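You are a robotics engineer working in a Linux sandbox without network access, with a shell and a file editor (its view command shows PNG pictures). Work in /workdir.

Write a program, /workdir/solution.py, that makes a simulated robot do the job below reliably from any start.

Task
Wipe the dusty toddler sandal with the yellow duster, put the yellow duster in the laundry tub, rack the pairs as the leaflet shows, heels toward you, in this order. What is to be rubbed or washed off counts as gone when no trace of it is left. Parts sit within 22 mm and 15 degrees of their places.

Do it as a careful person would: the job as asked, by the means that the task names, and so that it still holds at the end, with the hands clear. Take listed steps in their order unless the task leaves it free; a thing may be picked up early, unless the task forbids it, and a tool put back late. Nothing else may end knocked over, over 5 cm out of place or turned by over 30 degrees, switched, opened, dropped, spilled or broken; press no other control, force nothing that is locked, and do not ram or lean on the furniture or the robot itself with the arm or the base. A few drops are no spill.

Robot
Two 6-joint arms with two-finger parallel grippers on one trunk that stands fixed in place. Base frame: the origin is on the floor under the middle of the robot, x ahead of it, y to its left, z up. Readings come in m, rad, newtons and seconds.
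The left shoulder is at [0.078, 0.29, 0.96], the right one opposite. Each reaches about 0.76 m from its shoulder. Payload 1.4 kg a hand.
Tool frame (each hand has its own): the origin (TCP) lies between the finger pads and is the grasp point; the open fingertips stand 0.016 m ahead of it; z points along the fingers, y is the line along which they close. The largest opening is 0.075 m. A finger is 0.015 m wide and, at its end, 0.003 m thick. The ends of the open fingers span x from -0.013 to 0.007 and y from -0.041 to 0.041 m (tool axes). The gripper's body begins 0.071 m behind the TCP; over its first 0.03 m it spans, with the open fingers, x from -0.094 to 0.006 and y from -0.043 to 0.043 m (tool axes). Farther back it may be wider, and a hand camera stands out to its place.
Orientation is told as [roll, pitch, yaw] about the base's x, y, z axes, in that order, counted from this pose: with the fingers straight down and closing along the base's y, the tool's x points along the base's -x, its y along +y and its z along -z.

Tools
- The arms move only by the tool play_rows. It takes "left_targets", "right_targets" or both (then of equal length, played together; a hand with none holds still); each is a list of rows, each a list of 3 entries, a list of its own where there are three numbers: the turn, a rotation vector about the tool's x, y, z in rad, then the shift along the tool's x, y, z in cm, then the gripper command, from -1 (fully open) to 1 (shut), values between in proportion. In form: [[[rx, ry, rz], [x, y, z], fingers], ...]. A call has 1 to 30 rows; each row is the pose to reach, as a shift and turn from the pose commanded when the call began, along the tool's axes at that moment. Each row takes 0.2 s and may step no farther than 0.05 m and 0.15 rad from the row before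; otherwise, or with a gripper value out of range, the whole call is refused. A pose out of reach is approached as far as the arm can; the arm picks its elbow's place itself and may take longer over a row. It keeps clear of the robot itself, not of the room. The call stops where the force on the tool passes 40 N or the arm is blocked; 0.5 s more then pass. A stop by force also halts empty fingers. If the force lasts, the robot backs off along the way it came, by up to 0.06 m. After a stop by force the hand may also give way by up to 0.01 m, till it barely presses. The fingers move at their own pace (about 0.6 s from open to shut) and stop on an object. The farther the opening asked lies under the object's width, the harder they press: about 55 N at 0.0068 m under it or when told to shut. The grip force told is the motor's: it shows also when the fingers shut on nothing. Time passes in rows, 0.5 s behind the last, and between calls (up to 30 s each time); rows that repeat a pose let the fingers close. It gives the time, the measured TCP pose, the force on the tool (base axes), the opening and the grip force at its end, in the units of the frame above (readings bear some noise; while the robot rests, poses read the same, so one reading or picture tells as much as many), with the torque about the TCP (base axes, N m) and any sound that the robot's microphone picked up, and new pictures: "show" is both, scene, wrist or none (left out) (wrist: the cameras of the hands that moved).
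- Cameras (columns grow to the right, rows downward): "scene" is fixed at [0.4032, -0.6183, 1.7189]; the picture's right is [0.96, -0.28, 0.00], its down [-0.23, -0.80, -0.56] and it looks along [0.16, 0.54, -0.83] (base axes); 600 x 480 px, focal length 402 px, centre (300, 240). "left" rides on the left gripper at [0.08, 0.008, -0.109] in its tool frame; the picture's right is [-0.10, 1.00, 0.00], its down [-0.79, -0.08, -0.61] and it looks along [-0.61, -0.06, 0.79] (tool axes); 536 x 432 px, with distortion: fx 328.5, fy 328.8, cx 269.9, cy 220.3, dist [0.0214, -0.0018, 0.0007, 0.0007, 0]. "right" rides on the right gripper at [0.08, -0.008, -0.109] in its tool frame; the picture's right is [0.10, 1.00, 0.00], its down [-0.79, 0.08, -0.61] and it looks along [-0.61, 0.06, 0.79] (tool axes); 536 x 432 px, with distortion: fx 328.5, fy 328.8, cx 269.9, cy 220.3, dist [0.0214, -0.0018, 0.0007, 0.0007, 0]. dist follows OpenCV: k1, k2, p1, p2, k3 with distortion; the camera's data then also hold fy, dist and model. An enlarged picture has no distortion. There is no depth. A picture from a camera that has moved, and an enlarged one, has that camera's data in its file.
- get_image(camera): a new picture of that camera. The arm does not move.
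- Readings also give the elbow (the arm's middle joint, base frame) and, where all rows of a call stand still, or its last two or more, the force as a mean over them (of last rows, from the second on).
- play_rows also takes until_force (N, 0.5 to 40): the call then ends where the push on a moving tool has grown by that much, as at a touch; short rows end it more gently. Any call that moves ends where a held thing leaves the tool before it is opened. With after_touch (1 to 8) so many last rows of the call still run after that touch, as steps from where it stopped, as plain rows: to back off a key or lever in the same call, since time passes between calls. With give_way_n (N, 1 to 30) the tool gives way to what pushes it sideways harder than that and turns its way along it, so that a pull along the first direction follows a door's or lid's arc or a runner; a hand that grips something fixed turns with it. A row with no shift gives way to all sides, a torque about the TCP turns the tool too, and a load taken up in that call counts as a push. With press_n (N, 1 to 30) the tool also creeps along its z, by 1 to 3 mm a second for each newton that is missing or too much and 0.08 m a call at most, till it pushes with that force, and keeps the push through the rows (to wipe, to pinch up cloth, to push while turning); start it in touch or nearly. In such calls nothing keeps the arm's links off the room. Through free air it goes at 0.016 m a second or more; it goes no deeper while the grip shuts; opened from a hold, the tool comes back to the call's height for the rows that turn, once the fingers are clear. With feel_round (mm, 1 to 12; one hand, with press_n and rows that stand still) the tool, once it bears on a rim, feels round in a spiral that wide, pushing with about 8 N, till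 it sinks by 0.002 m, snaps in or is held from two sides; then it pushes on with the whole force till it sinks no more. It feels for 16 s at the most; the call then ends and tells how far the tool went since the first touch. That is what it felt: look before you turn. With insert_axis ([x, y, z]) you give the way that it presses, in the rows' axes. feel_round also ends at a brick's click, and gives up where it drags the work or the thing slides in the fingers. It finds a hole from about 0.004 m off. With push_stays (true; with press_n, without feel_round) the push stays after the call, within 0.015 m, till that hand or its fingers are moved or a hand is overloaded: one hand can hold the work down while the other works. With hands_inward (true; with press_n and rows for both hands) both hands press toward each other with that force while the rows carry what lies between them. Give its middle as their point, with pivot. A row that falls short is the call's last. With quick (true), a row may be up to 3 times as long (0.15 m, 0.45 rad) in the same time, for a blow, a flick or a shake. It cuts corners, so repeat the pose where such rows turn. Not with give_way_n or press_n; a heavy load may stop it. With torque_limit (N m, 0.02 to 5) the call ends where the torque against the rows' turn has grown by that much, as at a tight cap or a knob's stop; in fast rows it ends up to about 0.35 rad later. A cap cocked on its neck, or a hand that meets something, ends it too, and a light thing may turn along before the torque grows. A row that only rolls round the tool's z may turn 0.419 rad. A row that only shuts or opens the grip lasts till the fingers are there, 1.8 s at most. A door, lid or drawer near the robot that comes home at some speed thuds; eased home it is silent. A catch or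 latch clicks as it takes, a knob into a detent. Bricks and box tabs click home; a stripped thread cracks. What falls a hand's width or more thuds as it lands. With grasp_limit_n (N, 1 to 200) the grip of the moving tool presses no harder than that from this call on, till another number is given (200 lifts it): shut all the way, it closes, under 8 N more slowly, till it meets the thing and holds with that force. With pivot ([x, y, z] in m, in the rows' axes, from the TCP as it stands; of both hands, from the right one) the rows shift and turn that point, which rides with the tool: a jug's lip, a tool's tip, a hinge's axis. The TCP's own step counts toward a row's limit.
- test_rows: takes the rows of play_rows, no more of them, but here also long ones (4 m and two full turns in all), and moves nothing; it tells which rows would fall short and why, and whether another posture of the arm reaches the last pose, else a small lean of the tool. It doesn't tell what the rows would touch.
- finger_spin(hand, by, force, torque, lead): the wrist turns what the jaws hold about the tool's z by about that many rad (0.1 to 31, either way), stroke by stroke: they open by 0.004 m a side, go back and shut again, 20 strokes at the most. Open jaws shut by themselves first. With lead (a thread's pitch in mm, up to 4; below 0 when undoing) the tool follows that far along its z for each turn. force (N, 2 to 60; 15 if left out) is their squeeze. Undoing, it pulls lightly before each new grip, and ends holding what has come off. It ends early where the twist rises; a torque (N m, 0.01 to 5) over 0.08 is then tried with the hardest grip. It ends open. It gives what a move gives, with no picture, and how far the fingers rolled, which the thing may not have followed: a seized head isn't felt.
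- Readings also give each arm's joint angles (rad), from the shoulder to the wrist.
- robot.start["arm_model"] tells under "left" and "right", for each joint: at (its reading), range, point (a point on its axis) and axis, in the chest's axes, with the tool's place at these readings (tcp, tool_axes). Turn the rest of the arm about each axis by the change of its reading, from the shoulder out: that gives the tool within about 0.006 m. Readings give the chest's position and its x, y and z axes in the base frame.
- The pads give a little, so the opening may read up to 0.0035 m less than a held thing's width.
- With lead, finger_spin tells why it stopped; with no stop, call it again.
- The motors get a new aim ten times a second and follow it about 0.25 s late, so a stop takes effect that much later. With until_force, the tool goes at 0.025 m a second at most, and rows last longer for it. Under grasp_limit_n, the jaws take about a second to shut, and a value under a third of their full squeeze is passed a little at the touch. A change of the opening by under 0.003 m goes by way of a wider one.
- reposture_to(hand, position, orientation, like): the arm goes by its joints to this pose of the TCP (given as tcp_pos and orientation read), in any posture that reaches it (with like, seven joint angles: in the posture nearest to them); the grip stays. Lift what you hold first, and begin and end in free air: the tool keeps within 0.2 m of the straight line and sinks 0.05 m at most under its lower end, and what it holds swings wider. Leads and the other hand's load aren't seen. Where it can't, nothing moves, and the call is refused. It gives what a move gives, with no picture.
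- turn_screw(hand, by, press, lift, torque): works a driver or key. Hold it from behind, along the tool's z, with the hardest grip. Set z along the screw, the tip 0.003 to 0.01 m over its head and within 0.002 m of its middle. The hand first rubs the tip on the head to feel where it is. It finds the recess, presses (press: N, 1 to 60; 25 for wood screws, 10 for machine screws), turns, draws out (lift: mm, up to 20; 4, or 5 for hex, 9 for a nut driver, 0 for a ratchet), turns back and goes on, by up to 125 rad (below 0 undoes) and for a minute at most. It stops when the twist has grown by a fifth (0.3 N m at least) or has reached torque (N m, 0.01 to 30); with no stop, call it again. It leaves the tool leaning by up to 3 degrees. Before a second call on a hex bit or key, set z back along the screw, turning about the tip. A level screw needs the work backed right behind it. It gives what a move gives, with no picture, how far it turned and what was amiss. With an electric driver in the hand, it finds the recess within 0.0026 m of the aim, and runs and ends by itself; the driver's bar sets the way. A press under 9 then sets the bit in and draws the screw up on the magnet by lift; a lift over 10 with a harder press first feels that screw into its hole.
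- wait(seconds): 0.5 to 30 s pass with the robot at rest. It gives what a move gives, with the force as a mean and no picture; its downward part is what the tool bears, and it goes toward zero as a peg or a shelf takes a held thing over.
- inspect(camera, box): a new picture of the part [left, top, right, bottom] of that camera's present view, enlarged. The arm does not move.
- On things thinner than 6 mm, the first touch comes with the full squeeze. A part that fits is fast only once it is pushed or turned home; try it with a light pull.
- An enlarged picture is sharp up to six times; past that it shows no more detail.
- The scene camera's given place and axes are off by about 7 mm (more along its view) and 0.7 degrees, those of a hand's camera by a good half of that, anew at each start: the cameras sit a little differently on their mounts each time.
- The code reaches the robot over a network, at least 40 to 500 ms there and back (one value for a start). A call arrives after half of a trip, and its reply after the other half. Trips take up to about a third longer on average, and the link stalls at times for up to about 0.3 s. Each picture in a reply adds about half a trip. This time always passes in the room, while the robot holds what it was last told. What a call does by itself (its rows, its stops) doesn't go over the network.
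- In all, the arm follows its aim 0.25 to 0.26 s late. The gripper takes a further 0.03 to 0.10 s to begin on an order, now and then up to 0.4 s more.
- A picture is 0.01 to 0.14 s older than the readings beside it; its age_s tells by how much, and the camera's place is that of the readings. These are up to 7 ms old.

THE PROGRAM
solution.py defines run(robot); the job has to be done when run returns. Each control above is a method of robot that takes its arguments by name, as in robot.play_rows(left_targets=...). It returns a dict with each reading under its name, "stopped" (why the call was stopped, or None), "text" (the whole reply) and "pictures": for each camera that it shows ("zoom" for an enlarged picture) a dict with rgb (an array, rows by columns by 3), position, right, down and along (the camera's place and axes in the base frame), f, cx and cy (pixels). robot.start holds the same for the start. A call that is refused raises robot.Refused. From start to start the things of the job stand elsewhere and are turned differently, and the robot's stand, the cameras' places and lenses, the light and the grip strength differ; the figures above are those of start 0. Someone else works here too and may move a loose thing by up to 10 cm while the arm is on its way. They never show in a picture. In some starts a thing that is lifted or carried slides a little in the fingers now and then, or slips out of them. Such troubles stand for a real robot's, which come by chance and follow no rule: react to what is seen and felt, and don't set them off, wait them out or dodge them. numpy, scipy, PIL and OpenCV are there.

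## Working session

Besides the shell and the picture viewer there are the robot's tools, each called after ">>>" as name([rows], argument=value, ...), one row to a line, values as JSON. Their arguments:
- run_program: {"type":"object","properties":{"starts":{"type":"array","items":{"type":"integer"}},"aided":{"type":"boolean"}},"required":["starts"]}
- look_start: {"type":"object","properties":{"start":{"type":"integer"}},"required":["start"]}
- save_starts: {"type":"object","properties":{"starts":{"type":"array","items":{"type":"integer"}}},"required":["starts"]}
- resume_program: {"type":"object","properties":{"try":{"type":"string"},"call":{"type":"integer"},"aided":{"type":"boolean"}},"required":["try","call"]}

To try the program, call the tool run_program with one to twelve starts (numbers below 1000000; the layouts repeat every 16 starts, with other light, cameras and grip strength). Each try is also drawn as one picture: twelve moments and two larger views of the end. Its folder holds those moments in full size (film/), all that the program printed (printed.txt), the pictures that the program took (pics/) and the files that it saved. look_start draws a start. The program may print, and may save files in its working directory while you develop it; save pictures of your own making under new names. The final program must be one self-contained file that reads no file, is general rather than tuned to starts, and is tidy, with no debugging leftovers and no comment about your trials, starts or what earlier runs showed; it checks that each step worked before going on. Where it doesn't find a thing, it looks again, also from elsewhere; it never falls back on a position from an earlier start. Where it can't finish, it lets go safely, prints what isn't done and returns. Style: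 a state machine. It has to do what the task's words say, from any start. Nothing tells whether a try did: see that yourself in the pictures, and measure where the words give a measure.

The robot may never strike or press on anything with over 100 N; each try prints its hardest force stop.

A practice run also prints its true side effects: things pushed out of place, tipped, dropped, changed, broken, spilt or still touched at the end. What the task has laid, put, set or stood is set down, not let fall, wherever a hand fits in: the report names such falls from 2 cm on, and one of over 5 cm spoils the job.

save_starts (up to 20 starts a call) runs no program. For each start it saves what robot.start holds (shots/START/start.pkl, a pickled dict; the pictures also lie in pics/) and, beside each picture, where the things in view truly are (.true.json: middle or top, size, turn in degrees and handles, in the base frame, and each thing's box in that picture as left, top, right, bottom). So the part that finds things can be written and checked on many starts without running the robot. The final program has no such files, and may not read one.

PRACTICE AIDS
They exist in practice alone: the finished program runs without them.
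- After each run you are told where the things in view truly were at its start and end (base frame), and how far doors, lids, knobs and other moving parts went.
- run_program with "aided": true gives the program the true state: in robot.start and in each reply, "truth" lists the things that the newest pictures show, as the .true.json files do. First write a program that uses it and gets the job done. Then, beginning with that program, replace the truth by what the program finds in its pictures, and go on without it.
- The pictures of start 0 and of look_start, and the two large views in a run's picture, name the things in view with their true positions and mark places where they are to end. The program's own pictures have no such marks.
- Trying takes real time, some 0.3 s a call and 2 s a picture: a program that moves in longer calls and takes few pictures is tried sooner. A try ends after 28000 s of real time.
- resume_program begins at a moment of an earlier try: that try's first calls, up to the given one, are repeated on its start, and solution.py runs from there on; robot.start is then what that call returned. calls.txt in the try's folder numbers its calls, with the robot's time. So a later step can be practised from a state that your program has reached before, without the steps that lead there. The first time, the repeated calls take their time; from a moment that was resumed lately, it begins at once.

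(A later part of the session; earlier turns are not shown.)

```bash
cd /workdir && ls runs | tail -5 && python3 dev/lint.py; wc -l solution.py; python3 dev/final2.py 'runs/050_*'
```

```text
050_start688006
050_start771207
050_start845608
050_start903209
050_start99210
unused ['_', 'align', 'approach', 'check_dust', 'choose', 'examine', 'fetch_duster', 'give_up', 'look_around', 'recover', 'stow_duster', 'tell_feet', 'unhook']
undefined []
long lines []
blank runs []
2096 solution.py
```

View /workdir/dev/a.png

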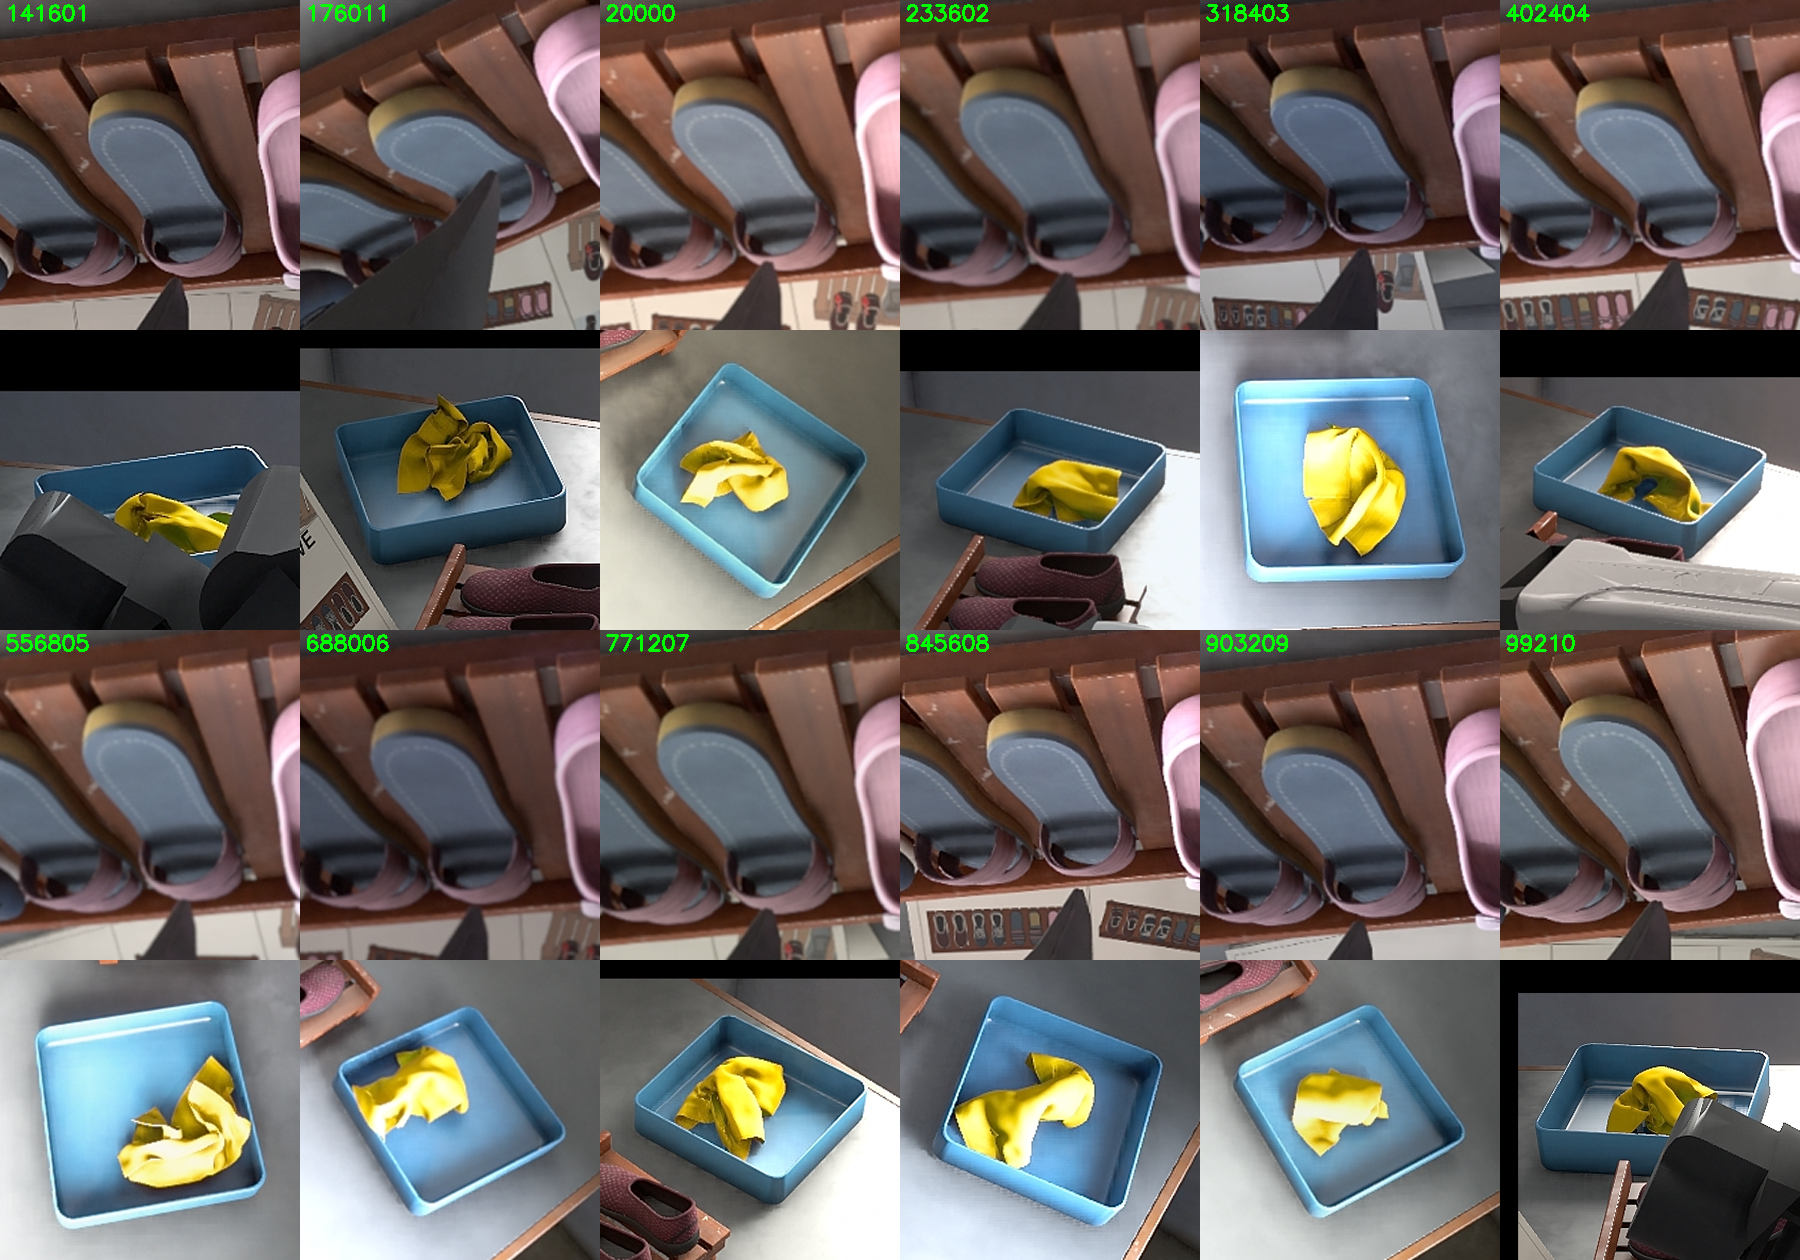

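```bash
cd /workdir && cat dev/final2.py; ls -d runs/050_*; md5sum solution.py; cp solution.py dev/solution_050.py; rm -rf dev/src_050; cp -r src dev/src_050
```

```text
# final2.py 'runs/NNN_*' : clean runs; last close hand view of the racked dusty sandal + last view of the tub
import sys,glob,json,numpy as np,cv2
def cam(p):
    c=json.load(open(p)); return {k:(np.array(v) if isinstance(v,list) else v) for k,v in c.items()}
def px(c,p):
    d=p-c['position']; z=d@c['along']; return np.array([c['cx']+c['f']*(d@c['right'])/z,c['cy']+c['f']*(d@c['down'])/z]),z
def gam(im,g): return (255*(im/255.)**g).astype(np.uint8)
T=[]
for r in sorted(glob.glob(sys.argv[1])):
    s=int(r.split('start')[1]); L=s%16
    off=-.05 if L in(10,13,14) else -.1 if L==11 else 0
    p=np.array([.7176+off-.03,.158+off,.797])
    J=sorted(glob.glob(r+'/pics/*.json'),key=lambda f:int(f.split('/')[-1].split('_')[0]))
    best=None
    for j in J:
        if 'left' in j.split('/')[-1] or 'right' in j.split('/')[-1]:
            c=cam(j); u,z=px(c,p)
            if 0.08<z<.26 and 130<u[0]<410 and 60<u[1]<260:
                im=cv2.imread(j[:-4]+'png'); v=np.clip(u.astype(int),[100,110],[436,322])
                q=im[int(u[1])-12:int(u[1])+12,int(u[0])-12:int(u[0])+12].reshape(-1,3).astype(float)
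                m=np.median(q,0)
                if m[0]>m[2]*1.03 and m.mean()>45: best=im[v[1]-110:v[1]+110,v[0]-100:v[0]+100]
    a=cv2.resize(gam(best,.8),(300,330),interpolation=cv2.INTER_CUBIC) if best is not None else np.zeros((330,300,3),np.uint8)
    cv2.putText(a,str(s),(5,20),0,.7,(0,255,0),2)
    b=None
    for j in [j for j in J if 'zoom' in j][-2:]:
        im=cv2.imread(j[:-4]+'png'); f=im.astype(int)
        m=((f[...,0]>f[...,2]*1.35+8)&(f[...,1]>f[...,2]*1.2+5)).astype(np.uint8)
        n,l,st,ce=cv2.connectedComponentsWithStats(m)
        if n>1:
            k=1+st[1:,4].argmax()
            if b is None or st[k,4]>b[0]: b=(st[k,4],im,st[k])
    _,im,(x,y,w,h,_)=b; H=int(max(w,h)*.65); cx,cy=x+w//2,y+h//2
    im=np.pad(gam(im,.8),((H,H),(H,H),(0,0)))
    T.append(np.vstack([a,cv2.resize(im[cy:cy+2*H,cx:cx+2*H],(300,300),interpolation=cv2.INTER_CUBIC)]))
while len(T)%6: T.append(T[0]*0)
cv2.imwrite('/workdir/dev/a.png',np.vstack([np.hstack(T[i:i+6]) for i in range(0,len(T),6)]))
runs/050_start141601
runs/050_start176011
runs/050_start20000
runs/050_start233602
runs/050_start318403
runs/050_start402404
runs/050_start556805
runs/050_start688006
runs/050_start771207
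runs/050_start845608
runs/050_start903209
runs/050_start99210
feae8cb485f7e8425d232d32c9153b41  solution.py
```

>>> run_program(starts=[260012,344013,480014,592015,651212,712013,830414,948015,37612,118413,205614,373615])

```text
start 260012: the program ran to its end; ended at 839 s after 448 calls; force stops 0; side effects: none; picture: runs/051_start260012/film.png
truly, at the start (base frame, m): yellow duster middle [0.732, 0.449, 0.751]; dusty toddler sandal middle [0.528, 0.122, 0.763], turned -102.0 degrees; tub top [0.783, -0.384, 0.744], turned -95.0 degrees; toddler clog middle [0.527, 0.219, 0.765], turned -90.0 degrees; toddler clog middle [0.58, 0.52, 0.765], turned -35.0 degrees; toddler sandal middle [0.52, -0.12, 0.763], turned 76.0 degrees; toddler trainer middle [0.538, -0.22, 0.775], turned -84.0 degrees; toddler trainer middle [0.53, 0.297, 0.775], turned -85.0 degrees; toddler slip-on middle [0.522, -0.379, 0.767], turned 86.0 degrees; toddler slip-on middle [0.528, 0.004, 0.767], turned -83.0 degrees
truly, at the end (base frame, m): yellow duster middle [0.762, -0.383, 0.762]; dusty toddler sandal middle [0.714, 0.155, 0.803], turned -90.0 degrees; tub top [0.783, -0.384, 0.744], turned -95.0 degrees; toddler clog middle [0.712, 0.304, 0.805], turned -87.0 degrees; toddler clog middle [0.717, 0.233, 0.805], turned -91.0 degrees; toddler sandal middle [0.716, 0.086, 0.803], turned -91.0 degrees; toddler trainer middle [0.715, 0.013, 0.815], turned -88.0 degrees; toddler trainer middle [0.718, -0.053, 0.815], turned -84.0 degrees; toddler slip-on middle [0.722, -0.135, 0.807], turned -90.0 degrees; toddler slip-on middle [0.718, -0.205, 0.807], turned -90.0 degrees
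Done.

start 344013: the program ran to its end; ended at 736 s after 425 calls; force stops 0; side effects: none; picture: runs/051_start344013/film.png
truly, at the start (base frame, m): yellow duster middle [0.682, 0.399, 0.751]; dusty toddler sandal middle [0.488, 0.085, 0.763], turned -91.0 degrees; tub top [0.761, -0.43, 0.744], turned -75.0 degrees; toddler clog middle [0.491, 0.17, 0.765], turned -91.0 degrees; toddler clog middle [0.56, 0.486, 0.765], turned -9.0 degrees; toddler sandal middle [0.487, -0.14, 0.763], turned -84.0 degrees; toddler trainer middle [0.48, -0.297, 0.775], turned -61.0 degrees; toddler trainer middle [0.486, 0.255, 0.775], turned -90.0 degrees; toddler slip-on middle [0.553, -0.48, 0.767], turned 143.0 degrees; toddler slip-on middle [0.473, -0.038, 0.767], turned 67.0 degrees
truly, at the end (base frame, m): yellow duster middle [0.757, -0.454, 0.759]; dusty toddler sandal middle [0.664, 0.105, 0.803], turned -89.0 degrees; tub top [0.761, -0.43, 0.744], turned -75.0 degrees; toddler clog middle [0.666, 0.253, 0.805], turned -89.0 degrees; toddler clog middle [0.663, 0.183, 0.805], turned -90.0 degrees; toddler sandal middle [0.663, 0.033, 0.803], turned -90.0 degrees; toddler trainer middle [0.664, -0.039, 0.815], turned -90.0 degrees; toddler trainer middle [0.664, -0.104, 0.815], turned -90.0 degrees; toddler slip-on middle [0.665, -0.185, 0.807], turned -91.0 degrees; toddler slip-on middle [0.667, -0.254, 0.807], turned -90.0 degrees
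Done.

start 480014: the program ran to its end; ended at 631 s after 388 calls; force stops 0; side effects: none; picture: runs/051_start480014/film.png
truly, at the start (base frame, m): yellow duster middle [0.682, 0.399, 0.751]; dusty toddler sandal middle [0.472, 0.073, 0.763], turned -84.0 degrees; tub top [0.673, -0.444, 0.744], turned -95.0 degrees; toddler clog middle [0.469, 0.179, 0.765], turned -75.0 degrees; toddler clog middle [0.541, 0.473, 0.765], turned -63.0 degrees; toddler sandal middle [0.487, -0.162, 0.763], turned -88.0 degrees; toddler trainer middle [0.455, -0.293, 0.775], turned -100.0 degrees; toddler trainer middle [0.492, 0.295, 0.775], turned -109.0 degrees; toddler slip-on middle [0.482, -0.424, 0.767], turned -138.0 degrees; toddler slip-on middle [0.481, -0.071, 0.767], turned 90.0 degrees
truly, at the end (base frame, m): yellow duster middle [0.719, -0.458, 0.76]; dusty toddler sandal middle [0.664, 0.106, 0.803], turned -88.0 degrees; tub top [0.673, -0.444, 0.744], turned -95.0 degrees; toddler clog middle [0.665, 0.254, 0.805], turned -88.0 degrees; toddler clog middle [0.664, 0.184, 0.805], turned -90.0 degrees; toddler sandal middle [0.666, 0.033, 0.803], turned -90.0 degrees; toddler trainer middle [0.663, -0.04, 0.815], turned -89.0 degrees; toddler trainer middle [0.663, -0.106, 0.815], turned -90.0 degrees; toddler slip-on middle [0.669, -0.184, 0.807], turned -90.0 degrees; toddler slip-on middle [0.665, -0.252, 0.807], turned -92.0 degrees
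Done.

start 592015: the program ran to its end; ended at 652 s after 419 calls; force stops 0; side effects: none; picture: runs/051_start592015/film.png
truly, at the start (base frame, m): yellow duster middle [0.732, 0.449, 0.751]; dusty toddler sandal middle [0.527, 0.118, 0.763], turned -85.0 degrees; tub top [0.764, -0.381, 0.744], turned -93.0 degrees; toddler clog middle [0.514, 0.226, 0.765], turned -89.0 degrees; toddler clog middle [0.516, 0.527, 0.765], turned 6.0 degrees; toddler sandal middle [0.533, -0.149, 0.763], turned -90.0 degrees; toddler trainer middle [0.525, -0.235, 0.775], turned -92.0 degrees; toddler trainer middle [0.531, 0.311, 0.775], turned -89.0 degrees; toddler slip-on middle [0.533, -0.326, 0.767], turned 98.0 degrees; toddler slip-on middle [0.53, 0.018, 0.767], turned -97.0 degrees
truly, at the end (base frame, m): yellow duster middle [0.771, -0.382, 0.76]; dusty toddler sandal middle [0.713, 0.153, 0.803], turned -89.0 degrees; tub top [0.764, -0.381, 0.744], turned -93.0 degrees; toddler clog middle [0.715, 0.3, 0.805], turned -89.0 degrees; toddler clog middle [0.716, 0.234, 0.805], turned -90.0 degrees; toddler sandal middle [0.712, 0.085, 0.803], turned -90.0 degrees; toddler trainer middle [0.708, 0.007, 0.815], turned -89.0 degrees; toddler trainer middle [0.714, -0.058, 0.815], turned -90.0 degrees; toddler slip-on middle [0.714, -0.136, 0.807], turned -89.0 degrees; toddler slip-on middle [0.713, -0.206, 0.807], turned -90.0 degrees
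PLACE: the right hand was stopped: stopped in row 13 (right hand): the held thing left the tool; the commanded pose is now the measured one
Done.

start 651212: the program ran to its end; ended at 883 s after 449 calls; force stops 0; side effects: none; picture: runs/051_start651212/film.png
truly, at the start (base frame, m): yellow duster middle [0.732, 0.449, 0.751]; dusty toddler sandal middle [0.528, 0.122, 0.763], turned -102.0 degrees; tub top [0.783, -0.384, 0.744], turned -95.0 degrees; toddler clog middle [0.527, 0.219, 0.765], turned -90.0 degrees; toddler clog middle [0.58, 0.52, 0.765], turned -35.0 degrees; toddler sandal middle [0.52, -0.12, 0.763], turned 76.0 degrees; toddler trainer middle [0.538, -0.22, 0.775], turned -84.0 degrees; toddler trainer middle [0.53, 0.297, 0.775], turned -85.0 degrees; toddler slip-on middle [0.522, -0.379, 0.767], turned 86.0 degrees; toddler slip-on middle [0.528, 0.004, 0.767], turned -83.0 degrees
truly, at the end (base frame, m): yellow duster middle [0.812, -0.416, 0.757]; dusty toddler sandal middle [0.717, 0.156, 0.803], turned -91.0 degrees; tub top [0.783, -0.384, 0.744], turned -95.0 degrees; toddler clog middle [0.717, 0.308, 0.805], turned -89.0 degrees; toddler clog middle [0.715, 0.237, 0.805], turned -92.0 degrees; toddler sandal middle [0.716, 0.087, 0.803], turned -92.0 degrees; toddler trainer middle [0.716, 0.009, 0.815], turned -92.0 degrees; toddler trainer middle [0.717, -0.053, 0.815], turned -85.0 degrees; toddler slip-on middle [0.718, -0.133, 0.807], turned -89.0 degrees; toddler slip-on middle [0.717, -0.205, 0.807], turned -90.0 degrees
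Done.

start 712013: the program ran to its end; ended at 742 s after 421 calls; force stops 0; side effects: none; picture: runs/051_start712013/film.png
truly, at the start (base frame, m): yellow duster middle [0.682, 0.399, 0.751]; dusty toddler sandal middle [0.488, 0.085, 0.763], turned -91.0 degrees; tub top [0.761, -0.43, 0.744], turned -75.0 degrees; toddler clog middle [0.491, 0.17, 0.765], turned -91.0 degrees; toddler clog middle [0.56, 0.486, 0.765], turned -9.0 degrees; toddler sandal middle [0.487, -0.14, 0.763], turned -84.0 degrees; toddler trainer middle [0.48, -0.297, 0.775], turned -61.0 degrees; toddler trainer middle [0.486, 0.255, 0.775], turned -90.0 degrees; toddler slip-on middle [0.553, -0.48, 0.767], turned 143.0 degrees; toddler slip-on middle [0.473, -0.038, 0.767], turned 67.0 degrees
truly, at the end (base frame, m): yellow duster middle [0.753, -0.451, 0.764]; dusty toddler sandal middle [0.665, 0.106, 0.803], turned -88.0 degrees; tub top [0.761, -0.43, 0.744], turned -75.0 degrees; toddler clog middle [0.666, 0.251, 0.805], turned -89.0 degrees; toddler clog middle [0.665, 0.182, 0.805], turned -89.0 degrees; toddler sandal middle [0.666, 0.034, 0.803], turned -88.0 degrees; toddler trainer middle [0.661, -0.04, 0.815], turned -89.0 degrees; toddler trainer middle [0.665, -0.107, 0.815], turned -92.0 degrees; toddler slip-on middle [0.662, -0.189, 0.807], turned -91.0 degrees; toddler slip-on middle [0.662, -0.255, 0.807], turned -90.0 degrees
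Done.

start 830414: the program ran to its end; ended at 683 s after 435 calls; force stops 0; side effects: none; picture: runs/051_start830414/film.png
truly, at the start (base frame, m): yellow duster middle [0.682, 0.399, 0.751]; dusty toddler sandal middle [0.472, 0.073, 0.763], turned -84.0 degrees; tub top [0.673, -0.444, 0.744], turned -95.0 degrees; toddler clog middle [0.469, 0.179, 0.765], turned -75.0 degrees; toddler clog middle [0.541, 0.473, 0.765], turned -63.0 degrees; toddler sandal middle [0.487, -0.162, 0.763], turned -88.0 degrees; toddler trainer middle [0.455, -0.293, 0.775], turned -100.0 degrees; toddler trainer middle [0.492, 0.295, 0.775], turned -109.0 degrees; toddler slip-on middle [0.482, -0.424, 0.767], turned -138.0 degrees; toddler slip-on middle [0.481, -0.071, 0.767], turned 90.0 degrees
truly, at the end (base frame, m): yellow duster middle [0.718, -0.457, 0.757]; dusty toddler sandal middle [0.662, 0.103, 0.803], turned -91.0 degrees; tub top [0.673, -0.444, 0.744], turned -95.0 degrees; toddler clog middle [0.665, 0.252, 0.805], turned -90.0 degrees; toddler clog middle [0.664, 0.184, 0.805], turned -90.0 degrees; toddler sandal middle [0.666, 0.033, 0.803], turned -89.0 degrees; toddler trainer middle [0.663, -0.041, 0.815], turned -90.0 degrees; toddler trainer middle [0.663, -0.108, 0.815], turned -91.0 degrees; toddler slip-on middle [0.663, -0.185, 0.807], turned -90.0 degrees; toddler slip-on middle [0.664, -0.252, 0.807], turned -92.0 degrees
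PLACE: the left hand was stopped: stopped in row 5 (left hand): the held thing left the tool; the commanded pose is now the measured one
PLACE: the right hand was stopped: stopped in row 5 (right hand): the held thing left the tool; the commanded pose is now the measured one
Done.

start 948015: the program ran to its end; ended at 640 s after 400 calls; force stops 0; side effects: none; picture: runs/051_start948015/film.png
truly, at the start (base frame, m): yellow duster middle [0.732, 0.449, 0.751]; dusty toddler sandal middle [0.527, 0.118, 0.763], turned -85.0 degrees; tub top [0.764, -0.381, 0.744], turned -93.0 degrees; toddler clog middle [0.514, 0.226, 0.765], turned -89.0 degrees; toddler clog middle [0.516, 0.527, 0.765], turned 6.0 degrees; toddler sandal middle [0.533, -0.149, 0.763], turned -90.0 degrees; toddler trainer middle [0.525, -0.235, 0.775], turned -92.0 degrees; toddler trainer middle [0.531, 0.311, 0.775], turned -89.0 degrees; toddler slip-on middle [0.533, -0.326, 0.767], turned 98.0 degrees; toddler slip-on middle [0.53, 0.018, 0.767], turned -97.0 degrees
truly, at the end (base frame, m): yellow duster middle [0.784, -0.398, 0.759]; dusty toddler sandal middle [0.714, 0.155, 0.803], turned -89.0 degrees; tub top [0.764, -0.381, 0.744], turned -93.0 degrees; toddler clog middle [0.716, 0.303, 0.805], turned -87.0 degrees; toddler clog middle [0.717, 0.234, 0.805], turned -89.0 degrees; toddler sandal middle [0.714, 0.084, 0.803], turned -90.0 degrees; toddler trainer middle [0.716, 0.004, 0.815], turned -93.0 degrees; toddler trainer middle [0.714, -0.057, 0.815], turned -91.0 degrees; toddler slip-on middle [0.712, -0.134, 0.807], turned -90.0 degrees; toddler slip-on middle [0.715, -0.202, 0.807], turned -89.0 degrees
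Done.

start 37612: the program ran to its end; ended at 797 s after 477 calls; force stops 0; side effects: none; picture: runs/051_start37612/film.png
truly, at the start (base frame, m): yellow duster middle [0.732, 0.449, 0.751]; dusty toddler sandal middle [0.528, 0.122, 0.763], turned -102.0 degrees; tub top [0.783, -0.384, 0.744], turned -95.0 degrees; toddler clog middle [0.527, 0.219, 0.765], turned -90.0 degrees; toddler clog middle [0.58, 0.52, 0.765], turned -35.0 degrees; toddler sandal middle [0.52, -0.12, 0.763], turned 76.0 degrees; toddler trainer middle [0.538, -0.22, 0.775], turned -84.0 degrees; toddler trainer middle [0.53, 0.297, 0.775], turned -85.0 degrees; toddler slip-on middle [0.522, -0.379, 0.767], turned 86.0 degrees; toddler slip-on middle [0.528, 0.004, 0.767], turned -83.0 degrees
truly, at the end (base frame, m): yellow duster middle [0.789, -0.386, 0.763]; dusty toddler sandal middle [0.717, 0.16, 0.803], turned -90.0 degrees; tub top [0.783, -0.384, 0.744], turned -95.0 degrees; toddler clog middle [0.716, 0.307, 0.805], turned -89.0 degrees; toddler clog middle [0.717, 0.235, 0.805], turned -92.0 degrees; toddler sandal middle [0.718, 0.09, 0.803], turned -90.0 degrees; toddler trainer middle [0.715, 0.009, 0.815], turned -93.0 degrees; toddler trainer middle [0.716, -0.055, 0.815], turned -87.0 degrees; toddler slip-on middle [0.716, -0.139, 0.807], turned -90.0 degrees; toddler slip-on middle [0.717, -0.206, 0.807], turned -90.0 degrees
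Done.

start 118413: the program ran to its end; ended at 712 s after 445 calls; force stops 0; side effects: none; picture: runs/051_start118413/film.png
truly, at the start (base frame, m): yellow duster middle [0.682, 0.399, 0.751]; dusty toddler sandal middle [0.488, 0.085, 0.763], turned -91.0 degrees; tub top [0.761, -0.43, 0.744], turned -75.0 degrees; toddler clog middle [0.491, 0.17, 0.765], turned -91.0 degrees; toddler clog middle [0.56, 0.486, 0.765], turned -9.0 degrees; toddler sandal middle [0.487, -0.14, 0.763], turned -84.0 degrees; toddler trainer middle [0.48, -0.297, 0.775], turned -61.0 degrees; toddler trainer middle [0.486, 0.255, 0.775], turned -90.0 degrees; toddler slip-on middle [0.553, -0.48, 0.767], turned 143.0 degrees; toddler slip-on middle [0.473, -0.038, 0.767], turned 67.0 degrees
truly, at the end (base frame, m): yellow duster middle [0.764, -0.453, 0.763]; dusty toddler sandal middle [0.662, 0.105, 0.803], turned -88.0 degrees; tub top [0.761, -0.43, 0.744], turned -75.0 degrees; toddler clog middle [0.663, 0.254, 0.805], turned -89.0 degrees; toddler clog middle [0.667, 0.183, 0.805], turned -91.0 degrees; toddler sandal middle [0.664, 0.036, 0.803], turned -87.0 degrees; toddler trainer middle [0.666, -0.043, 0.815], turned -90.0 degrees; toddler trainer middle [0.664, -0.107, 0.815], turned -89.0 degrees; toddler slip-on middle [0.663, -0.186, 0.807], turned -89.0 degrees; toddler slip-on middle [0.663, -0.256, 0.807], turned -91.0 degrees
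Done.

start 205614: the program ran to its end; ended at 731 s after 396 calls; force stops 0; side effects: none; picture: runs/051_start205614/film.png
truly, at the start (base frame, m): yellow duster middle [0.682, 0.399, 0.751]; dusty toddler sandal middle [0.472, 0.073, 0.763], turned -84.0 degrees; tub top [0.673, -0.444, 0.744], turned -95.0 degrees; toddler clog middle [0.469, 0.179, 0.765], turned -75.0 degrees; toddler clog middle [0.541, 0.473, 0.765], turned -63.0 degrees; toddler sandal middle [0.487, -0.162, 0.763], turned -88.0 degrees; toddler trainer middle [0.455, -0.293, 0.775], turned -100.0 degrees; toddler trainer middle [0.492, 0.295, 0.775], turned -109.0 degrees; toddler slip-on middle [0.482, -0.424, 0.767], turned -138.0 degrees; toddler slip-on middle [0.481, -0.071, 0.767], turned 90.0 degrees
truly, at the end (base frame, m): yellow duster middle [0.724, -0.464, 0.759]; dusty toddler sandal middle [0.662, 0.104, 0.803], turned -89.0 degrees; tub top [0.673, -0.444, 0.744], turned -95.0 degrees; toddler clog middle [0.662, 0.252, 0.805], turned -88.0 degrees; toddler clog middle [0.667, 0.183, 0.805], turned -89.0 degrees; toddler sandal middle [0.665, 0.028, 0.803], turned -90.0 degrees; toddler trainer middle [0.664, -0.043, 0.815], turned -90.0 degrees; toddler trainer middle [0.657, -0.11, 0.815], turned -92.0 degrees; toddler slip-on middle [0.666, -0.186, 0.807], turned -89.0 degrees; toddler slip-on middle [0.666, -0.254, 0.807], turned -92.0 degrees
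Done.

start 373615: the program ran to its end; ended at 695 s after 425 calls; force stops 0; side effects: none; picture: runs/051_start373615/film.png
truly, at the start (base frame, m): yellow duster middle [0.732, 0.449, 0.751]; dusty toddler sandal middle [0.527, 0.118, 0.763], turned -85.0 degrees; tub top [0.764, -0.381, 0.744], turned -93.0 degrees; toddler clog middle [0.514, 0.226, 0.765], turned -89.0 degrees; toddler clog middle [0.516, 0.527, 0.765], turned 6.0 degrees; toddler sandal middle [0.533, -0.149, 0.763], turned -90.0 degrees; toddler trainer middle [0.525, -0.235, 0.775], turned -92.0 degrees; toddler trainer middle [0.531, 0.311, 0.775], turned -89.0 degrees; toddler slip-on middle [0.533, -0.326, 0.767], turned 98.0 degrees; toddler slip-on middle [0.53, 0.018, 0.767], turned -97.0 degrees
truly, at the end (base frame, m): yellow duster middle [0.744, -0.356, 0.761]; dusty toddler sandal middle [0.715, 0.154, 0.803], turned -88.0 degrees; toddler clog middle [0.718, 0.301, 0.805], turned -87.0 degrees; toddler clog middle [0.714, 0.233, 0.805], turned -89.0 degrees; toddler sandal middle [0.717, 0.083, 0.803], turned -90.0 degrees; toddler trainer middle [0.716, 0.012, 0.815], turned -88.0 degrees; toddler trainer middle [0.722, -0.052, 0.815], turned -87.0 degrees; toddler slip-on middle [0.715, -0.132, 0.807], turned -90.0 degrees; toddler slip-on middle [0.717, -0.203, 0.807], turned -90.0 degrees
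Done.
```

```bash
cd /workdir && python3 dev/final2.py 'runs/051_*'; md5sum solution.py; cat runs/050_*/printed.txt | sort | uniq -c
```

```text
feae8cb485f7e8425d232d32c9153b41  solution.py
     12 Done.
      1 PICK: the right sandal has moved
      1 PICK: the right trainer has moved
      1 PLACE: the left hand was stopped: stopped in row 5 (left hand): the held thing left the tool; the commanded pose is now the measured one
```

View /workdir/dev/a.png

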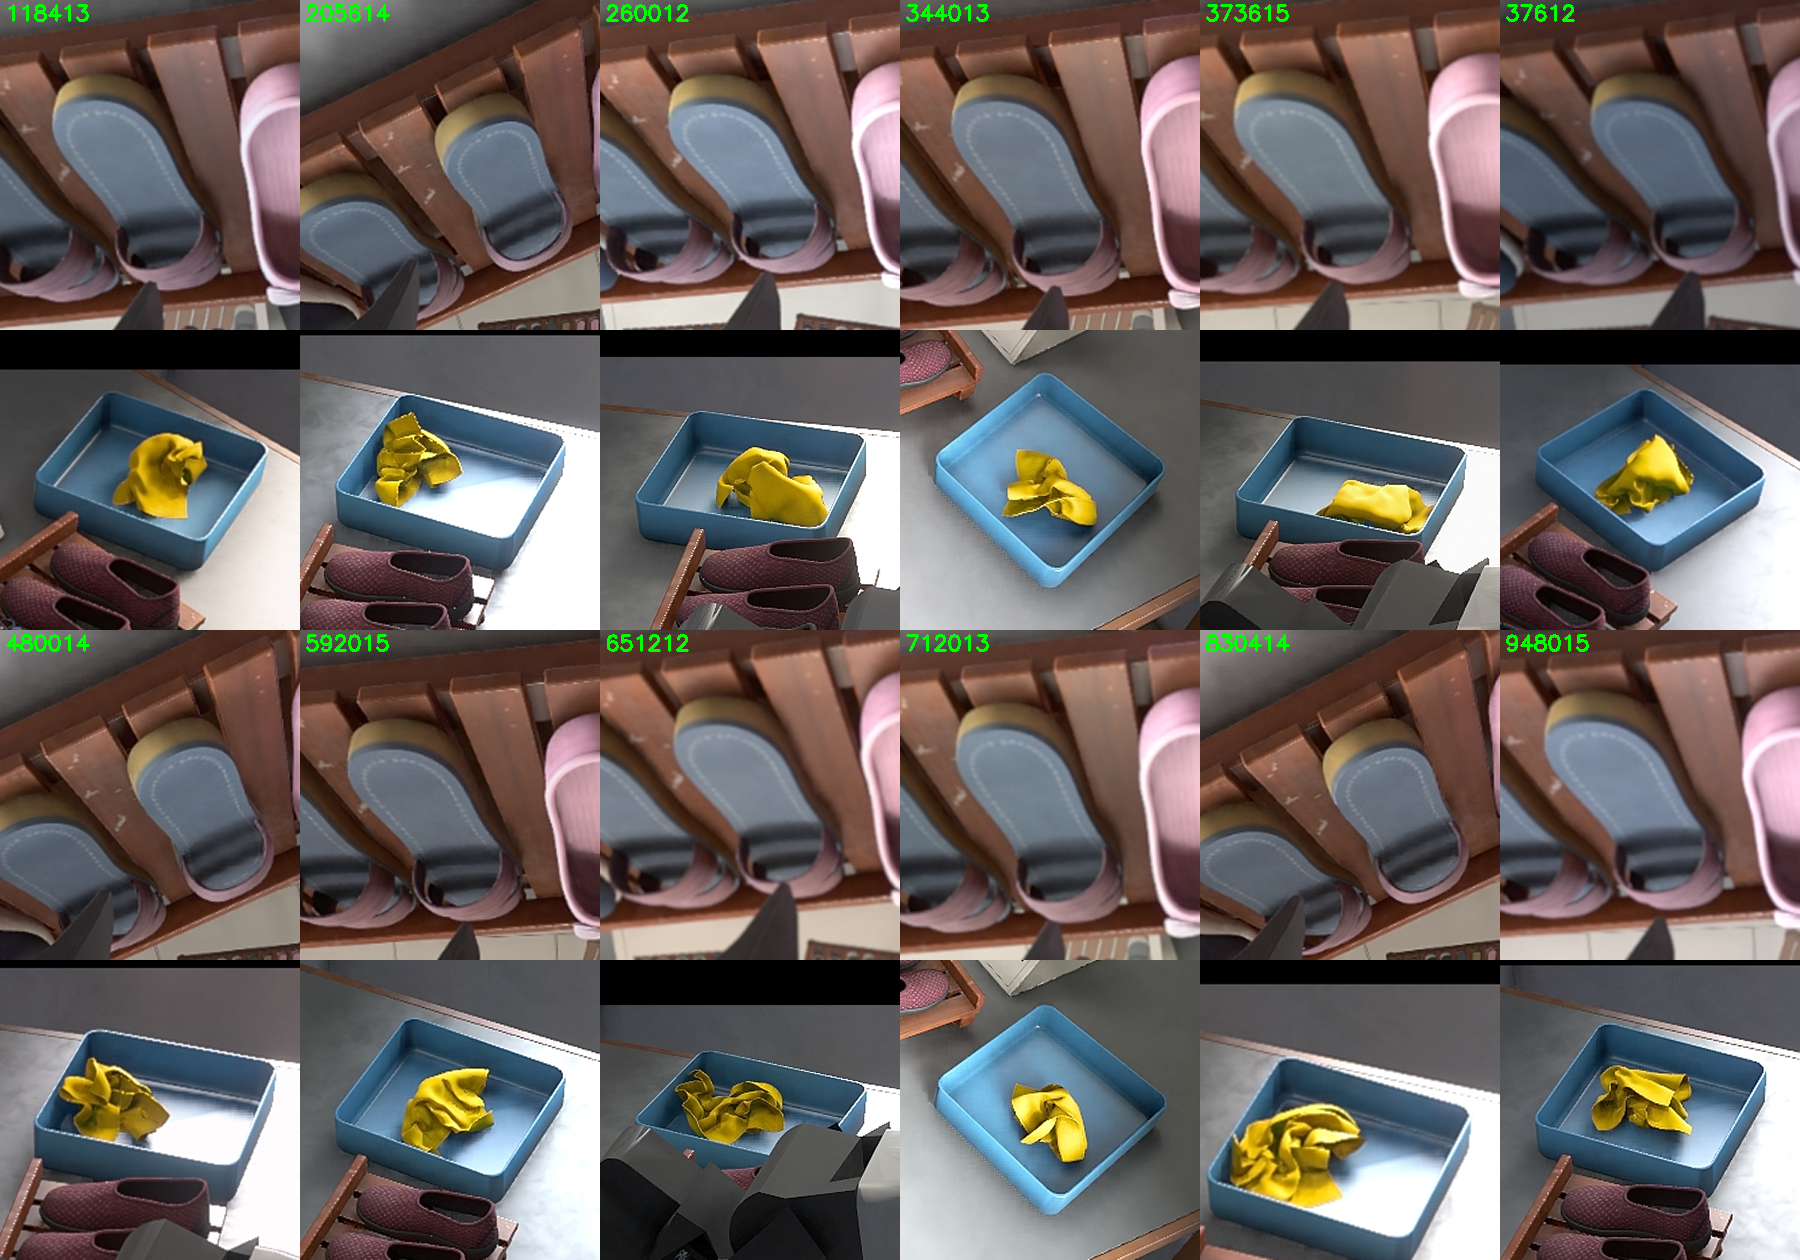

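View /workdir/runs/051_start373615/film.png

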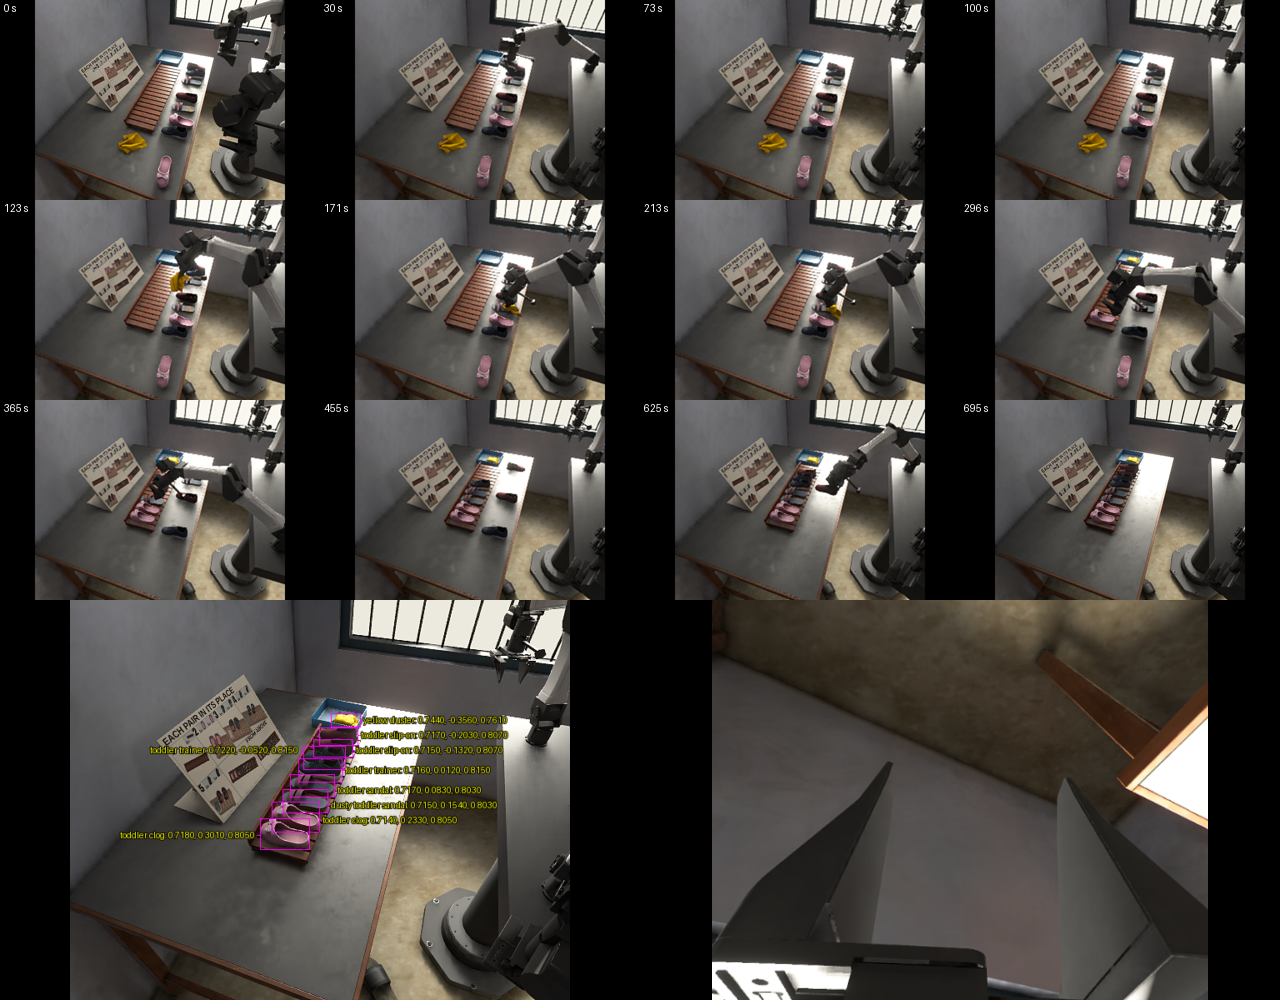

